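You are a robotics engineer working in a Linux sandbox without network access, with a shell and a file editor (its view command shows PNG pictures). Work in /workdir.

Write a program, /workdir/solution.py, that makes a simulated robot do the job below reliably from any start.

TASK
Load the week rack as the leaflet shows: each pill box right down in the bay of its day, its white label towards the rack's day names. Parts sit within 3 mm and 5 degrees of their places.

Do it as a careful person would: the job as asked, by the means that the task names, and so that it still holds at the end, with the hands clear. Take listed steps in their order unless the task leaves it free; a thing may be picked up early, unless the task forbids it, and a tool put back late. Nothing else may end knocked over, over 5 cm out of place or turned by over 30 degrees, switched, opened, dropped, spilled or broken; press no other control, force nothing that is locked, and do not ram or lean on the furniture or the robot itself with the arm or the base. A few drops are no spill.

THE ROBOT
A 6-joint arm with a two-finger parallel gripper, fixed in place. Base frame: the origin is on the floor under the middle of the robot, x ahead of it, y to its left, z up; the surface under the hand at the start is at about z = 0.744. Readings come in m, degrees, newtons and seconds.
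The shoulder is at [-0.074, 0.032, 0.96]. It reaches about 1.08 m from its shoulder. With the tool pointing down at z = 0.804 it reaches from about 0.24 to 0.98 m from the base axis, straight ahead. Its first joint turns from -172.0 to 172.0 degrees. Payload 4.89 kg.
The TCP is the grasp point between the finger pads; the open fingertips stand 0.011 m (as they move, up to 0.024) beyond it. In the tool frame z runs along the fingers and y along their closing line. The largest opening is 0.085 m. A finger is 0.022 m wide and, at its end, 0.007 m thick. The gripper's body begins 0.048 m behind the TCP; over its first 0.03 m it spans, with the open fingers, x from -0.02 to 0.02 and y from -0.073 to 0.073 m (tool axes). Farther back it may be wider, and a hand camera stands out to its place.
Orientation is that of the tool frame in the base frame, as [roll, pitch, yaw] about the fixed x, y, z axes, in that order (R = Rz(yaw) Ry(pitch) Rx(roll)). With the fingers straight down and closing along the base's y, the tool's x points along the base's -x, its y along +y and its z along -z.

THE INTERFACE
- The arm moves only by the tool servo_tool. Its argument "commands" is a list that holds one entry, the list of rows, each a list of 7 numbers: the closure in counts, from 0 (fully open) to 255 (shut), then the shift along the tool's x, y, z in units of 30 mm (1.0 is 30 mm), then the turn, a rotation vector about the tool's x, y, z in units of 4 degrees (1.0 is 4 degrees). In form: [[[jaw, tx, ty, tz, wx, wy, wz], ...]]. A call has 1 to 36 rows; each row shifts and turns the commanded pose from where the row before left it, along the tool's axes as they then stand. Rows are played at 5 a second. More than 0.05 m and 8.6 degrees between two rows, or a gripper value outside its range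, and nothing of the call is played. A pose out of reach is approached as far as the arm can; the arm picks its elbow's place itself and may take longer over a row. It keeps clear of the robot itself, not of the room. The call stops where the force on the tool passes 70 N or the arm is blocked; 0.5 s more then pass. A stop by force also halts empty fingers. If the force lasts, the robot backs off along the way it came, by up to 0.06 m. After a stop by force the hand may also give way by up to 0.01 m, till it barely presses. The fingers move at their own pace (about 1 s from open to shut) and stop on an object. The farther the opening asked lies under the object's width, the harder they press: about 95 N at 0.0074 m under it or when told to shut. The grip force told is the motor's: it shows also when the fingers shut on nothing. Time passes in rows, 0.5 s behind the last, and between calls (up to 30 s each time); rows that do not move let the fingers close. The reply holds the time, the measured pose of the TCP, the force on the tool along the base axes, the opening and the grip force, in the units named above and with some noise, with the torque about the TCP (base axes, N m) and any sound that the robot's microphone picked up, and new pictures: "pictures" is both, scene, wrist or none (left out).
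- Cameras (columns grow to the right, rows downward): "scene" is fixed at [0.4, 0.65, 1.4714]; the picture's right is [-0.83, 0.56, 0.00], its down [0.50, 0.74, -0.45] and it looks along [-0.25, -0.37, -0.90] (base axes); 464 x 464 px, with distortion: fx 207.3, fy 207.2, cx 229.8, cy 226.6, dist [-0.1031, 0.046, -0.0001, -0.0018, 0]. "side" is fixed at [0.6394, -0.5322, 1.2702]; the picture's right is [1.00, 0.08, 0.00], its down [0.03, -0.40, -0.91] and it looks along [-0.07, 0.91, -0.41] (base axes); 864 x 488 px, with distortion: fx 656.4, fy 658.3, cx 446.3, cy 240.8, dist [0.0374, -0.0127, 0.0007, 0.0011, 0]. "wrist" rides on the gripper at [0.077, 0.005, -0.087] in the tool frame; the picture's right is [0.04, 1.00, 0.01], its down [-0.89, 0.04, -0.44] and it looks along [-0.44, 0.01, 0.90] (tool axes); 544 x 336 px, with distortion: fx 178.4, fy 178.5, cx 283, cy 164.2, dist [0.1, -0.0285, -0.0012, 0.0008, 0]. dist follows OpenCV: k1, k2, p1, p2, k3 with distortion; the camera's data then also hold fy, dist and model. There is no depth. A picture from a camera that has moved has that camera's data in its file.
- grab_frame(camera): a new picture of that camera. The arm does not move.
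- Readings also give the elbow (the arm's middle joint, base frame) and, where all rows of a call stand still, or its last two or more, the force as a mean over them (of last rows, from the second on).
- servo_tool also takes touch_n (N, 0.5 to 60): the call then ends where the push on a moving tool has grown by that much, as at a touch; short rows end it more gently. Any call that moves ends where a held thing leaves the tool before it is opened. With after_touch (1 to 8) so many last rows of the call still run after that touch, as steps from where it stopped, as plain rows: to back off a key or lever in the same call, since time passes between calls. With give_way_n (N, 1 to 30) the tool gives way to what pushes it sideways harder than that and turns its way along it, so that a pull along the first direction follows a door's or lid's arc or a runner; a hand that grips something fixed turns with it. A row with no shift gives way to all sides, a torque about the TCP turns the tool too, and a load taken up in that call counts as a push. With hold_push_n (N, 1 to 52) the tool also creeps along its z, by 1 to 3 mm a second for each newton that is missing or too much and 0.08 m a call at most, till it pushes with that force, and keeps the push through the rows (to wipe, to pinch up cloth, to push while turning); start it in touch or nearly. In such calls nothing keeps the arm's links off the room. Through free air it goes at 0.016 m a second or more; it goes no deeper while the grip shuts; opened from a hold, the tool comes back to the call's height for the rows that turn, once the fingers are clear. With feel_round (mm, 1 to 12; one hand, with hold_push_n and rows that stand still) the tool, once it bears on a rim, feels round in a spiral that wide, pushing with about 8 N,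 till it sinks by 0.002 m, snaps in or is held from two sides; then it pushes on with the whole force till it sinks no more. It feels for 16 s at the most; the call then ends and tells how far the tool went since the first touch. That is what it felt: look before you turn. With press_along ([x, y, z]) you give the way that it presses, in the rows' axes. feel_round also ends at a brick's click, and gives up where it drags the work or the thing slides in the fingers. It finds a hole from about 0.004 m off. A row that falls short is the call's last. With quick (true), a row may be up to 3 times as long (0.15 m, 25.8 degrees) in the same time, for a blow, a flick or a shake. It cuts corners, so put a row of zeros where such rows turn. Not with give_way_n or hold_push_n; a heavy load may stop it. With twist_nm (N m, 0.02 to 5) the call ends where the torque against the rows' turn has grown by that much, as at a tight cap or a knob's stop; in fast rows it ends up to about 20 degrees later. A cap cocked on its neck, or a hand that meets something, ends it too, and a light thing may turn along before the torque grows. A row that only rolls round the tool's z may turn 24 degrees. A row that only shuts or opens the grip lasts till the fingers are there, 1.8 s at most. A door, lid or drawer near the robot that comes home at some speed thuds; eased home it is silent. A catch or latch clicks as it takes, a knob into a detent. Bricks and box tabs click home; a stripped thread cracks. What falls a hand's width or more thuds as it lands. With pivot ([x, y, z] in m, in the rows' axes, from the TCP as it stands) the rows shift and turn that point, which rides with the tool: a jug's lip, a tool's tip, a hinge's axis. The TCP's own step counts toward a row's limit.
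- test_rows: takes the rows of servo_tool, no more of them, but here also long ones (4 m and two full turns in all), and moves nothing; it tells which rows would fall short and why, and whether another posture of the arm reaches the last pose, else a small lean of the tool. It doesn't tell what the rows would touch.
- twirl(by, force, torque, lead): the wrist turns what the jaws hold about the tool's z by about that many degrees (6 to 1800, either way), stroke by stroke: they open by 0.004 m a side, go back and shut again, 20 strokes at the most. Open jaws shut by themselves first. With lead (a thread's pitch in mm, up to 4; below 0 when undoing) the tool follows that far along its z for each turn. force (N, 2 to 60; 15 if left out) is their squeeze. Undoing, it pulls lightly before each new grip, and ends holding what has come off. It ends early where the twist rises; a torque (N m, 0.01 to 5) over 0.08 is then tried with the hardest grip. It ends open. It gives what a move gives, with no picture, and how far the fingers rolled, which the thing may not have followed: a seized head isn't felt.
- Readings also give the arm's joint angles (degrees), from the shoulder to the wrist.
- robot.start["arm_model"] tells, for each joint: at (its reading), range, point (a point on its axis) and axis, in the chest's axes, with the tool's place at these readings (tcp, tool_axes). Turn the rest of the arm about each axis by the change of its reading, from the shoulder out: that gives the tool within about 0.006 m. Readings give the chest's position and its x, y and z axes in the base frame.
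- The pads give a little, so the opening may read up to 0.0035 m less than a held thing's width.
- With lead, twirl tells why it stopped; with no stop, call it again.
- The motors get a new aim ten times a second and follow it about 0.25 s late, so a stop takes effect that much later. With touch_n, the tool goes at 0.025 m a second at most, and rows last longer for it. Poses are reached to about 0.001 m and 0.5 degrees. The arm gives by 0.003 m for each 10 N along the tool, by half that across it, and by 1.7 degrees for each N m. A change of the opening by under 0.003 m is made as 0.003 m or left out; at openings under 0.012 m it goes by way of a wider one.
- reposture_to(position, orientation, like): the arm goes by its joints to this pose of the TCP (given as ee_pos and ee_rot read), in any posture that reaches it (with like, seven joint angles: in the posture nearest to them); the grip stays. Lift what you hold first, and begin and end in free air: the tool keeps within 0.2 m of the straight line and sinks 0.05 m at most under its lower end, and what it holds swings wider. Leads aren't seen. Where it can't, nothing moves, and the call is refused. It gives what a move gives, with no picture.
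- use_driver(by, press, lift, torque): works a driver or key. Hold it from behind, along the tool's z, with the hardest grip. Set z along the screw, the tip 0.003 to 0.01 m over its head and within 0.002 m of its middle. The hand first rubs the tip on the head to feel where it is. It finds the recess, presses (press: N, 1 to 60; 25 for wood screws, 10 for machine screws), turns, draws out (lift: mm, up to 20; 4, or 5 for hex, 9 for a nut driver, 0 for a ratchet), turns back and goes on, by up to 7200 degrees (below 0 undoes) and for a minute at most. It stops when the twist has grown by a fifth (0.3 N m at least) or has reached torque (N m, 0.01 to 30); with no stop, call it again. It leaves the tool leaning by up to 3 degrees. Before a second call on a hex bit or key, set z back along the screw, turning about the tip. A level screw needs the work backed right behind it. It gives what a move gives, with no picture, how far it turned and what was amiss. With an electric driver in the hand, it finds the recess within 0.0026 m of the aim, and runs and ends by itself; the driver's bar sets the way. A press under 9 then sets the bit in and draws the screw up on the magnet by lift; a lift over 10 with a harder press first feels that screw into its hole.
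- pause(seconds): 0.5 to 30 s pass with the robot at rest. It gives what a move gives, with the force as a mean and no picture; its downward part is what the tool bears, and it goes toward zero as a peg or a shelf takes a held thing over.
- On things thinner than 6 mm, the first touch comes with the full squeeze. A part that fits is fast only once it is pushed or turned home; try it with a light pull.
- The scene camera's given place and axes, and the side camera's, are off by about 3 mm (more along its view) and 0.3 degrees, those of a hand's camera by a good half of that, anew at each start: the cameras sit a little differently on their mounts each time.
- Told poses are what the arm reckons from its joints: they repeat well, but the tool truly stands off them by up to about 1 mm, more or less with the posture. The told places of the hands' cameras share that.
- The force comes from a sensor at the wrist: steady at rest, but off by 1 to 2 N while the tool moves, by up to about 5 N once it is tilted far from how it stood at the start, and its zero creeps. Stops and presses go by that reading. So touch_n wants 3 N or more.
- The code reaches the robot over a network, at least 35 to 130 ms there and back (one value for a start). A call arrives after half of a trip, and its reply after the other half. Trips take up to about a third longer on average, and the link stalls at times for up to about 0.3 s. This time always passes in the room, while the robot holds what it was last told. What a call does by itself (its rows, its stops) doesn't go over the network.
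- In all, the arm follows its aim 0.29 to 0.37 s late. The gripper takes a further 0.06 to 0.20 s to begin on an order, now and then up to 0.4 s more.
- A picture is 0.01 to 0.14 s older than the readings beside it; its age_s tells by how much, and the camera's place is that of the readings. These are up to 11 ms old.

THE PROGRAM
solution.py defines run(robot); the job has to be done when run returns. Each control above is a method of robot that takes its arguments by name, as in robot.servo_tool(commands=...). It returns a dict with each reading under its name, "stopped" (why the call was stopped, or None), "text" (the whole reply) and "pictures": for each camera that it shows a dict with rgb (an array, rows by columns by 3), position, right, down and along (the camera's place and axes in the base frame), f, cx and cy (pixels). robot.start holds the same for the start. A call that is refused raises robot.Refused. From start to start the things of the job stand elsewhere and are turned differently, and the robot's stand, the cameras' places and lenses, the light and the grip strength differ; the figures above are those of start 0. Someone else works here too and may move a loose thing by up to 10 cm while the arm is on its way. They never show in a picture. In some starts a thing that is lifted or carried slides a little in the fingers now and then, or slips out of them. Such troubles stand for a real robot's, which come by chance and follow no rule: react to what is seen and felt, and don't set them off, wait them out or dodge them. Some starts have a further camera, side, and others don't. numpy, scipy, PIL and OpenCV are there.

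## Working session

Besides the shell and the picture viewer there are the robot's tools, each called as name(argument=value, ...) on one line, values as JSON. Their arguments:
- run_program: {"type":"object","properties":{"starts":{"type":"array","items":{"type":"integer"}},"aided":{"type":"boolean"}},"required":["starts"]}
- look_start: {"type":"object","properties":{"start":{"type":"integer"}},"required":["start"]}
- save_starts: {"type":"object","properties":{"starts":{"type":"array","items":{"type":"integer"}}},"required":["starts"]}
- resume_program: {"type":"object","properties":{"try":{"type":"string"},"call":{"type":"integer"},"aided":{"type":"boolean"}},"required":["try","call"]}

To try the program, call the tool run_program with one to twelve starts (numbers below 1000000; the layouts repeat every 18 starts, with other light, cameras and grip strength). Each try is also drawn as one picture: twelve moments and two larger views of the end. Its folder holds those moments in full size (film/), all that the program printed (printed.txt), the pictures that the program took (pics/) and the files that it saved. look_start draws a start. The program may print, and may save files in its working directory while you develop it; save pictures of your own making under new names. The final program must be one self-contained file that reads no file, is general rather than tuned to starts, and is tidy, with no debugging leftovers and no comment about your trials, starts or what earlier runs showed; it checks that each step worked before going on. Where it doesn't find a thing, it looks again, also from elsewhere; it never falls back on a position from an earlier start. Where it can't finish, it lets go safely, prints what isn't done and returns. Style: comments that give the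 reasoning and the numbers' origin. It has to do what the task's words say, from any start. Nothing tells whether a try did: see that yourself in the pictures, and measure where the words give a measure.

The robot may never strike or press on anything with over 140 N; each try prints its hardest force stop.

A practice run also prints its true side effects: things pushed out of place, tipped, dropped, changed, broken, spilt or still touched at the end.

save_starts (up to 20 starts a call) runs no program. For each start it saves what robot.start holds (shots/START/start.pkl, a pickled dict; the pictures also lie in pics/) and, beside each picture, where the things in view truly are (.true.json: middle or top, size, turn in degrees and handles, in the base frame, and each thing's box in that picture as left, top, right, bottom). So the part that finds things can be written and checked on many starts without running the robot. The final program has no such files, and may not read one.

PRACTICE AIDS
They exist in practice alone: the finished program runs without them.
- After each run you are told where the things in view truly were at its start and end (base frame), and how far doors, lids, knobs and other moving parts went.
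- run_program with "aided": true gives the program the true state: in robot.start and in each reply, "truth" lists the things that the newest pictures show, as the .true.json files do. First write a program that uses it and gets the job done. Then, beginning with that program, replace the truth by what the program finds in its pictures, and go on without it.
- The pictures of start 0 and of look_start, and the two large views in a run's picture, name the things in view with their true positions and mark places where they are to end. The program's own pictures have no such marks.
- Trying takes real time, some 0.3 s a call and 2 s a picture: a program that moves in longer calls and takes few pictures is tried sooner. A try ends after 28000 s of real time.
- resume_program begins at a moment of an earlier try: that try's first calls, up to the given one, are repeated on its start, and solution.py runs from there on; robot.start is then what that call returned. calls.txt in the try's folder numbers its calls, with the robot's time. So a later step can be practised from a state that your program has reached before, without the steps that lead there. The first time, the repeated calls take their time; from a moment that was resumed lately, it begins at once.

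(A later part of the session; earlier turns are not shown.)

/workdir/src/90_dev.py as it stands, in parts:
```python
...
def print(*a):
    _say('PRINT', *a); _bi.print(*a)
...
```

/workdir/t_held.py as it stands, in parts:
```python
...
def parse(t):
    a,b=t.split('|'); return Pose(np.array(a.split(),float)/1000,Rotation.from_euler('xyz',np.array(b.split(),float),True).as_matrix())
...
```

run_program(starts=[144,146,147,148,149,150,151,152,153,154,155,156])

```text
start 144: the program ran to its end; ended at 406 s after 206 calls; force stops 0; side effects: none; picture: runs/031_start144/film.png
truly, at the start (base frame, m): week rack middle [0.584, 0.381, 0.76], turned -148.0 degrees; monday pill box middle [0.905, 0.137, 0.774], turned 123.0 degrees; tuesday pill box middle [0.43, 0.716, 0.779], turned -97.0 degrees; wednesday pill box middle [0.492, 0.612, 0.774], turned -49.0 degrees; thursday pill box middle [0.411, 0.62, 0.779], turned -178.0 degrees; friday pill box middle [0.816, 0.265, 0.779], turned 38.0 degrees; saturday pill box middle [0.33, 0.682, 0.779], turned 21.0 degrees; sunday pill box middle [0.704, 0.139, 0.779], turned -96.0 degrees; chemist tray middle [0.733, 0.216, 0.751], turned -37.0 degrees
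truly, at the end (base frame, m): week rack middle [0.584, 0.381, 0.76], turned -148.0 degrees; monday pill box middle [0.67, 0.418, 0.783], turned -148.0 degrees; tuesday pill box middle [0.644, 0.402, 0.783], turned -148.0 degrees; wednesday pill box middle [0.618, 0.385, 0.783], turned -148.0 degrees; thursday pill box middle [0.592, 0.369, 0.783], turned -148.0 degrees; friday pill box middle [0.566, 0.352, 0.783], turned -148.0 degrees; saturday pill box middle [0.54, 0.336, 0.783], turned -148.0 degrees; sunday pill box middle [0.514, 0.319, 0.783], turned -147.0 degrees; chemist tray middle [0.733, 0.216, 0.751], turned -37.0 degrees
All seven boxes are right down in their bays.

start 146: the program ran to its end; ended at 402 s after 208 calls; force stops 0; side effects: none; picture: runs/031_start146/film.png
truly, at the start (base frame, m): week rack middle [0.442, 0.505, 0.755], turned -40.0 degrees; monday pill box middle [0.684, 0.284, 0.774], turned 66.0 degrees; tuesday pill box middle [0.334, 0.762, 0.774], turned 30.0 degrees; wednesday pill box middle [0.41, 0.722, 0.769], turned 108.0 degrees; thursday pill box middle [0.625, 0.45, 0.769], turned 82.0 degrees; friday pill box middle [0.341, 0.657, 0.769], turned 110.0 degrees; saturday pill box middle [0.775, 0.346, 0.774], turned 172.0 degrees; sunday pill box middle [0.224, 0.717, 0.774], turned -75.0 degrees; chemist tray middle [0.737, 0.337, 0.746], turned -58.0 degrees
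truly, at the end (base frame, m): week rack middle [0.442, 0.505, 0.755], turned -40.0 degrees; monday pill box middle [0.382, 0.574, 0.778], turned -40.0 degrees; tuesday pill box middle [0.405, 0.555, 0.778], turned -40.0 degrees; wednesday pill box middle [0.428, 0.535, 0.778], turned -39.0 degrees; thursday pill box middle [0.451, 0.516, 0.778], turned -40.0 degrees; friday pill box middle [0.475, 0.497, 0.778], turned -40.0 degrees; saturday pill box middle [0.498, 0.477, 0.778], turned -40.0 degrees; sunday pill box middle [0.521, 0.457, 0.778], turned -41.0 degrees; pill box tray middle [0.243, 0.756, 0.746], turned -47.0 degrees; chemist tray middle [0.737, 0.337, 0.746], turned -58.0 degrees
All seven boxes are right down in their bays.

start 147: the program ran to its end; ended at 423 s after 205 calls; force stops 0; side effects: none; picture: runs/031_start147/film.png
truly, at the start (base frame, m): week rack middle [0.605, 0.498, 0.757], turned -6.0 degrees; monday pill box middle [0.913, 0.127, 0.776], turned 6.0 degrees; tuesday pill box middle [0.514, 0.721, 0.776], turned -113.0 degrees; wednesday pill box middle [0.451, 0.671, 0.776], turned -159.0 degrees; thursday pill box middle [0.441, 0.725, 0.776], turned 91.0 degrees; friday pill box middle [0.846, 0.177, 0.776], turned 75.0 degrees; saturday pill box middle [0.865, 0.046, 0.776], turned -152.0 degrees; sunday pill box middle [0.414, 0.815, 0.771], turned -107.0 degrees; pill box tray middle [0.488, 0.693, 0.748], turned -75.0 degrees
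truly, at the end (base frame, m): week rack middle [0.606, 0.498, 0.757], turned -6.0 degrees; monday pill box middle [0.516, 0.523, 0.78], turned -7.0 degrees; tuesday pill box middle [0.546, 0.519, 0.78], turned -7.0 degrees; wednesday pill box middle [0.577, 0.516, 0.78], turned -6.0 degrees; thursday pill box middle [0.607, 0.513, 0.78], turned -6.0 degrees; friday pill box middle [0.638, 0.509, 0.78], turned -6.0 degrees; saturday pill box middle [0.669, 0.506, 0.78], turned -6.0 degrees; sunday pill box middle [0.699, 0.503, 0.78], turned -7.0 degrees; pill box tray middle [0.488, 0.693, 0.748], turned -75.0 degrees; pill rack leaflet middle [0.885, 0.607, 0.874], turned -64.0 degrees
All seven boxes are right down in their bays.

start 148: the program ran to its end; ended at 436 s after 216 calls; force stops 0; side effects: none; picture: runs/031_start148/film.png
truly, at the start (base frame, m): week rack middle [0.339, 0.719, 0.762], turned -178.0 degrees; monday pill box middle [0.781, 0.457, 0.78], turned 119.0 degrees; tuesday pill box middle [0.669, 0.418, 0.78], turned 172.0 degrees; wednesday pill box middle [0.176, 0.854, 0.78], turned 150.0 degrees; thursday pill box middle [0.515, 0.595, 0.775], turned 24.0 degrees; friday pill box middle [0.087, 0.779, 0.78], turned -31.0 degrees; saturday pill box middle [0.046, 0.824, 0.78], turned 67.0 degrees; sunday pill box middle [0.018, 0.96, 0.775], turned 122.0 degrees
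truly, at the end (base frame, m): week rack middle [0.339, 0.719, 0.762], turned -178.0 degrees; monday pill box middle [0.427, 0.709, 0.784], turned -178.0 degrees; tuesday pill box middle [0.398, 0.708, 0.784], turned -178.0 degrees; wednesday pill box middle [0.369, 0.707, 0.784], turned -177.0 degrees; thursday pill box middle [0.339, 0.706, 0.784], turned -177.0 degrees; friday pill box middle [0.31, 0.705, 0.784], turned -178.0 degrees; saturday pill box middle [0.281, 0.703, 0.784], turned -178.0 degrees; sunday pill box middle [0.252, 0.702, 0.784], turned -177.0 degrees; pill box tray middle [0.089, 0.836, 0.753], turned -39.0 degrees; pill rack leaflet middle [0.48, 0.958, 0.88], turned -31.0 degrees
All seven boxes are right down in their bays.

start 149: the program ran to its end; ended at 442 s after 226 calls; force stops 0; side effects: none; picture: runs/031_start149/film.png
truly, at the start (base frame, m): week rack middle [0.55, 0.608, 0.748], turned -21.0 degrees; monday pill box middle [0.702, 0.334, 0.766], turned -27.0 degrees; tuesday pill box middle [0.272, 0.807, 0.766], turned -21.0 degrees; wednesday pill box middle [0.414, 0.764, 0.761], turned -69.0 degrees; thursday pill box middle [0.668, 0.508, 0.761], turned 143.0 degrees; friday pill box middle [0.307, 0.92, 0.766], turned 135.0 degrees; saturday pill box middle [0.218, 0.859, 0.766], turned 73.0 degrees; sunday pill box middle [0.796, 0.353, 0.766], turned -90.0 degrees
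truly, at the end (base frame, m): week rack middle [0.55, 0.608, 0.748], turned -21.0 degrees; monday pill box middle [0.471, 0.654, 0.77], turned -21.0 degrees; tuesday pill box middle [0.499, 0.643, 0.77], turned -22.0 degrees; wednesday pill box middle [0.527, 0.632, 0.77], turned -21.0 degrees; thursday pill box middle [0.556, 0.621, 0.77], turned -22.0 degrees; friday pill box middle [0.584, 0.61, 0.77], turned -22.0 degrees; saturday pill box middle [0.612, 0.599, 0.77], turned -22.0 degrees; sunday pill box middle [0.64, 0.588, 0.77], turned -22.0 degrees; chemist tray middle [0.737, 0.346, 0.738], turned -66.0 degrees; pill rack leaflet middle [0.739, 0.809, 0.865], turned -47.0 degrees
Monday's box: it slipped out of the fingers
All seven boxes are right down in their bays.

start 150: the program ran to its end; ended at 490 s after 238 calls; force stops 0; side effects: none; picture: runs/031_start150/film.png
truly, at the start (base frame, m): week rack middle [0.502, 0.484, 0.748], turned -52.0 degrees; monday pill box middle [0.829, 0.216, 0.762], turned 7.0 degrees; tuesday pill box middle [0.278, 0.877, 0.762], turned 138.0 degrees; wednesday pill box middle [0.348, 0.708, 0.767], turned -10.0 degrees; thursday pill box middle [0.72, 0.308, 0.767], turned -159.0 degrees; friday pill box middle [0.292, 0.651, 0.767], turned 171.0 degrees; saturday pill box middle [0.759, 0.424, 0.767], turned -32.0 degrees; sunday pill box middle [0.33, 0.796, 0.767], turned 31.0 degrees; chemist tray middle [0.732, 0.359, 0.739], turned -38.0 degrees
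truly, at the end (base frame, m): week rack middle [0.502, 0.485, 0.748], turned -52.0 degrees; monday pill box middle [0.458, 0.564, 0.77], turned -52.0 degrees; tuesday pill box middle [0.476, 0.54, 0.77], turned -52.0 degrees; wednesday pill box middle [0.494, 0.517, 0.77], turned -52.0 degrees; thursday pill box middle [0.513, 0.493, 0.77], turned -52.0 degrees; friday pill box middle [0.531, 0.47, 0.77], turned -52.0 degrees; saturday pill box middle [0.55, 0.446, 0.77], turned -53.0 degrees; sunday pill box middle [0.568, 0.423, 0.77], turned -52.0 degrees; chemist tray middle [0.732, 0.359, 0.739], turned -38.0 degrees; pill box tray middle [0.306, 0.717, 0.739], turned -58.0 degrees
Tuesday's box: it slipped out of the fingers
All seven boxes are right down in their bays.

start 151: the program ran to its end; ended at 450 s after 223 calls; force stops 0; side effects: none; picture: runs/031_start151/film.png
truly, at the start (base frame, m): week rack middle [0.44, 0.716, 0.748], turned -128.0 degrees; monday pill box middle [0.875, 0.486, 0.761], turned 44.0 degrees; tuesday pill box middle [0.203, 0.797, 0.766], turned -139.0 degrees; wednesday pill box middle [0.363, 0.813, 0.761], turned -58.0 degrees; thursday pill box middle [0.156, 0.86, 0.766], turned -115.0 degrees; friday pill box middle [0.692, 0.537, 0.766], turned -101.0 degrees; saturday pill box middle [0.671, 0.436, 0.766], turned 8.0 degrees; sunday pill box middle [0.179, 0.961, 0.766], turned -151.0 degrees; chemist tray middle [0.699, 0.47, 0.739], turned -31.0 degrees
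truly, at the end (base frame, m): week rack middle [0.44, 0.716, 0.748], turned -128.0 degrees; monday pill box middle [0.503, 0.776, 0.769], turned -128.0 degrees; tuesday pill box middle [0.486, 0.753, 0.769], turned -128.0 degrees; wednesday pill box middle [0.468, 0.731, 0.769], turned -128.0 degrees; thursday pill box middle [0.45, 0.708, 0.769], turned -128.0 degrees; friday pill box middle [0.433, 0.686, 0.769], turned -128.0 degrees; saturday pill box middle [0.415, 0.663, 0.769], turned -128.0 degrees; sunday pill box middle [0.397, 0.64, 0.769], turned -128.0 degrees; pill rack leaflet middle [0.665, 0.851, 0.866], turned -45.0 degrees; pill box tray middle [0.19, 0.862, 0.739], turned -36.0 degrees; chemist tray middle [0.699, 0.47, 0.739], turned -31.0 degrees
All seven boxes are right down in their bays.

start 152: the program ran to its end; ended at 522 s after 279 calls; force stops 0; side effects: none; picture: runs/031_start152/film.png
truly, at the start (base frame, m): week rack middle [0.451, 0.632, 0.746], turned 9.0 degrees; monday pill box middle [0.297, 0.963, 0.764], turned -121.0 degrees; tuesday pill box middle [0.797, 0.431, 0.764], turned 170.0 degrees; wednesday pill box middle [0.189, 0.874, 0.764], turned 78.0 degrees; thursday pill box middle [0.658, 0.653, 0.759], turned 175.0 degrees; friday pill box middle [0.252, 0.854, 0.764], turned -133.0 degrees; saturday pill box middle [0.757, 0.514, 0.764], turned 44.0 degrees; sunday pill box middle [0.236, 0.973, 0.764], turned 143.0 degrees
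truly, at the end (base frame, m): week rack middle [0.452, 0.632, 0.746], turned 9.0 degrees; monday pill box middle [0.364, 0.632, 0.767], turned 8.0 degrees; tuesday pill box middle [0.393, 0.636, 0.767], turned 9.0 degrees; wednesday pill box middle [0.421, 0.641, 0.767], turned 9.0 degrees; thursday pill box middle [0.45, 0.645, 0.767], turned 9.0 degrees; friday pill box middle [0.478, 0.65, 0.767], turned 10.0 degrees; saturday pill box middle [0.507, 0.654, 0.767], turned 9.0 degrees; sunday pill box middle [0.536, 0.659, 0.767], turned 9.0 degrees
All seven boxes are right down in their bays.

start 153: the program ran to its end; ended at 407 s after 203 calls; force stops 0; side effects: none; picture: runs/031_start153/film.png
truly, at the start (base frame, m): week rack middle [0.575, 0.443, 0.764], turned 54.0 degrees; monday pill box middle [0.372, 0.867, 0.783], turned 36.0 degrees; tuesday pill box middle [0.746, 0.221, 0.783], turned 53.0 degrees; wednesday pill box middle [0.51, 0.692, 0.777], turned -159.0 degrees; thursday pill box middle [0.733, 0.408, 0.777], turned -175.0 degrees; friday pill box middle [0.323, 0.837, 0.783], turned -60.0 degrees; saturday pill box middle [0.848, 0.321, 0.783], turned 21.0 degrees; sunday pill box middle [0.427, 0.794, 0.783], turned 162.0 degrees; pill box tray middle [0.403, 0.825, 0.755], turned -44.0 degrees
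truly, at the end (base frame, m): week rack middle [0.575, 0.443, 0.764], turned 54.0 degrees; monday pill box middle [0.51, 0.377, 0.786], turned 54.0 degrees; tuesday pill box middle [0.528, 0.402, 0.786], turned 54.0 degrees; wednesday pill box middle [0.546, 0.427, 0.786], turned 54.0 degrees; thursday pill box middle [0.564, 0.451, 0.786], turned 54.0 degrees; friday pill box middle [0.582, 0.476, 0.786], turned 54.0 degrees; saturday pill box middle [0.599, 0.501, 0.786], turned 54.0 degrees; sunday pill box middle [0.617, 0.525, 0.786], turned 54.0 degrees; chemist tray middle [0.809, 0.24, 0.755], turned -56.0 degrees
All seven boxes are right down in their bays.

start 154: the program ran to its end; ended at 415 s after 211 calls; force stops 0; side effects: none; picture: runs/031_start154/film.png
truly, at the start (base frame, m): week rack middle [0.503, 0.664, 0.758], turned -166.0 degrees; monday pill box middle [0.892, 0.367, 0.772], turned -63.0 degrees; tuesday pill box middle [0.31, 0.847, 0.777], turned 43.0 degrees; wednesday pill box middle [0.298, 0.771, 0.777], turned 49.0 degrees; thursday pill box middle [0.227, 0.842, 0.777], turned 178.0 degrees; friday pill box middle [0.318, 0.689, 0.772], turned 85.0 degrees; saturday pill box middle [0.653, 0.47, 0.777], turned -156.0 degrees; sunday pill box middle [0.765, 0.492, 0.777], turned -123.0 degrees
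truly, at the end (base frame, m): week rack middle [0.503, 0.664, 0.758], turned -166.0 degrees; monday pill box middle [0.591, 0.672, 0.78], turned -166.0 degrees; tuesday pill box middle [0.562, 0.665, 0.78], turned -165.0 degrees; wednesday pill box middle [0.534, 0.658, 0.78], turned -166.0 degrees; thursday pill box middle [0.506, 0.651, 0.78], turned -166.0 degrees; friday pill box middle [0.477, 0.644, 0.78], turned -167.0 degrees; saturday pill box middle [0.449, 0.637, 0.78], turned -167.0 degrees; sunday pill box middle [0.421, 0.63, 0.78], turned -167.0 degrees; chemist tray middle [0.699, 0.469, 0.75], turned -52.0 degrees; pill box tray middle [0.262, 0.82, 0.75], turned -89.0 degrees; pill rack leaflet middle [0.743, 0.781, 0.876], turned -51.0 degrees
All seven boxes are right down in their bays.

start 155: the program ran to its end; ended at 460 s after 218 calls; force stops 0; side effects: none; picture: runs/031_start155/film.png
truly, at the start (base frame, m): week rack middle [0.643, 0.578, 0.764], turned 39.0 degrees; monday pill box middle [0.428, 0.805, 0.783], turned 64.0 degrees; tuesday pill box middle [0.852, 0.207, 0.783], turned -124.0 degrees; wednesday pill box middle [0.498, 0.754, 0.783], turned -102.0 degrees; thursday pill box middle [0.783, 0.276, 0.783], turned -118.0 degrees; friday pill box middle [0.532, 0.657, 0.778], turned -75.0 degrees; saturday pill box middle [0.74, 0.236, 0.783], turned -59.0 degrees; sunday pill box middle [0.515, 0.81, 0.783], turned -34.0 degrees; chemist tray middle [0.806, 0.236, 0.755], turned -69.0 degrees
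truly, at the end (base frame, m): week rack middle [0.643, 0.578, 0.764], turned 39.0 degrees; monday pill box middle [0.562, 0.531, 0.787], turned 39.0 degrees; tuesday pill box middle [0.586, 0.551, 0.787], turned 39.0 degrees; wednesday pill box middle [0.61, 0.57, 0.787], turned 39.0 degrees; thursday pill box middle [0.634, 0.589, 0.787], turned 39.0 degrees; friday pill box middle [0.658, 0.609, 0.787], turned 39.0 degrees; saturday pill box middle [0.682, 0.628, 0.787], turned 39.0 degrees; sunday pill box middle [0.705, 0.647, 0.787], turned 39.0 degrees; pill box tray middle [0.45, 0.78, 0.755], turned -66.0 degrees; pill rack leaflet middle [0.879, 0.686, 0.881], turned -58.0 degrees; chemist tray middle [0.806, 0.236, 0.755], turned -69.0 degrees
All seven boxes are right down in their bays.

start 156: the program ran to its end; ended at 431 s after 211 calls; force stops 0; side effects: none; picture: runs/031_start156/film.png
truly, at the start (base frame, m): week rack middle [0.544, 0.614, 0.755], turned -26.0 degrees; monday pill box middle [0.909, 0.346, 0.769], turned 57.0 degrees; tuesday pill box middle [0.339, 0.842, 0.774], turned -76.0 degrees; wednesday pill box middle [0.49, 0.798, 0.769], turned 95.0 degrees; thursday pill box middle [0.456, 0.886, 0.774], turned 109.0 degrees; friday pill box middle [0.441, 0.747, 0.769], turned 118.0 degrees; saturday pill box middle [0.787, 0.483, 0.774], turned -173.0 degrees; sunday pill box middle [0.71, 0.379, 0.774], turned 55.0 degrees
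truly, at the end (base frame, m): week rack middle [0.544, 0.614, 0.755], turned -26.0 degrees; monday pill box middle [0.469, 0.666, 0.778], turned -26.0 degrees; tuesday pill box middle [0.496, 0.653, 0.778], turned -26.0 degrees; wednesday pill box middle [0.523, 0.64, 0.778], turned -26.0 degrees; thursday pill box middle [0.55, 0.626, 0.778], turned -26.0 degrees; friday pill box middle [0.577, 0.613, 0.778], turned -26.0 degrees; saturday pill box middle [0.605, 0.6, 0.778], turned -26.0 degrees; sunday pill box middle [0.632, 0.586, 0.778], turned -26.0 degrees; chemist tray middle [0.723, 0.424, 0.746], turned -71.0 degrees; pill rack leaflet middle [0.8, 0.755, 0.872], turned -54.0 degrees
All seven boxes are right down in their bays.
```

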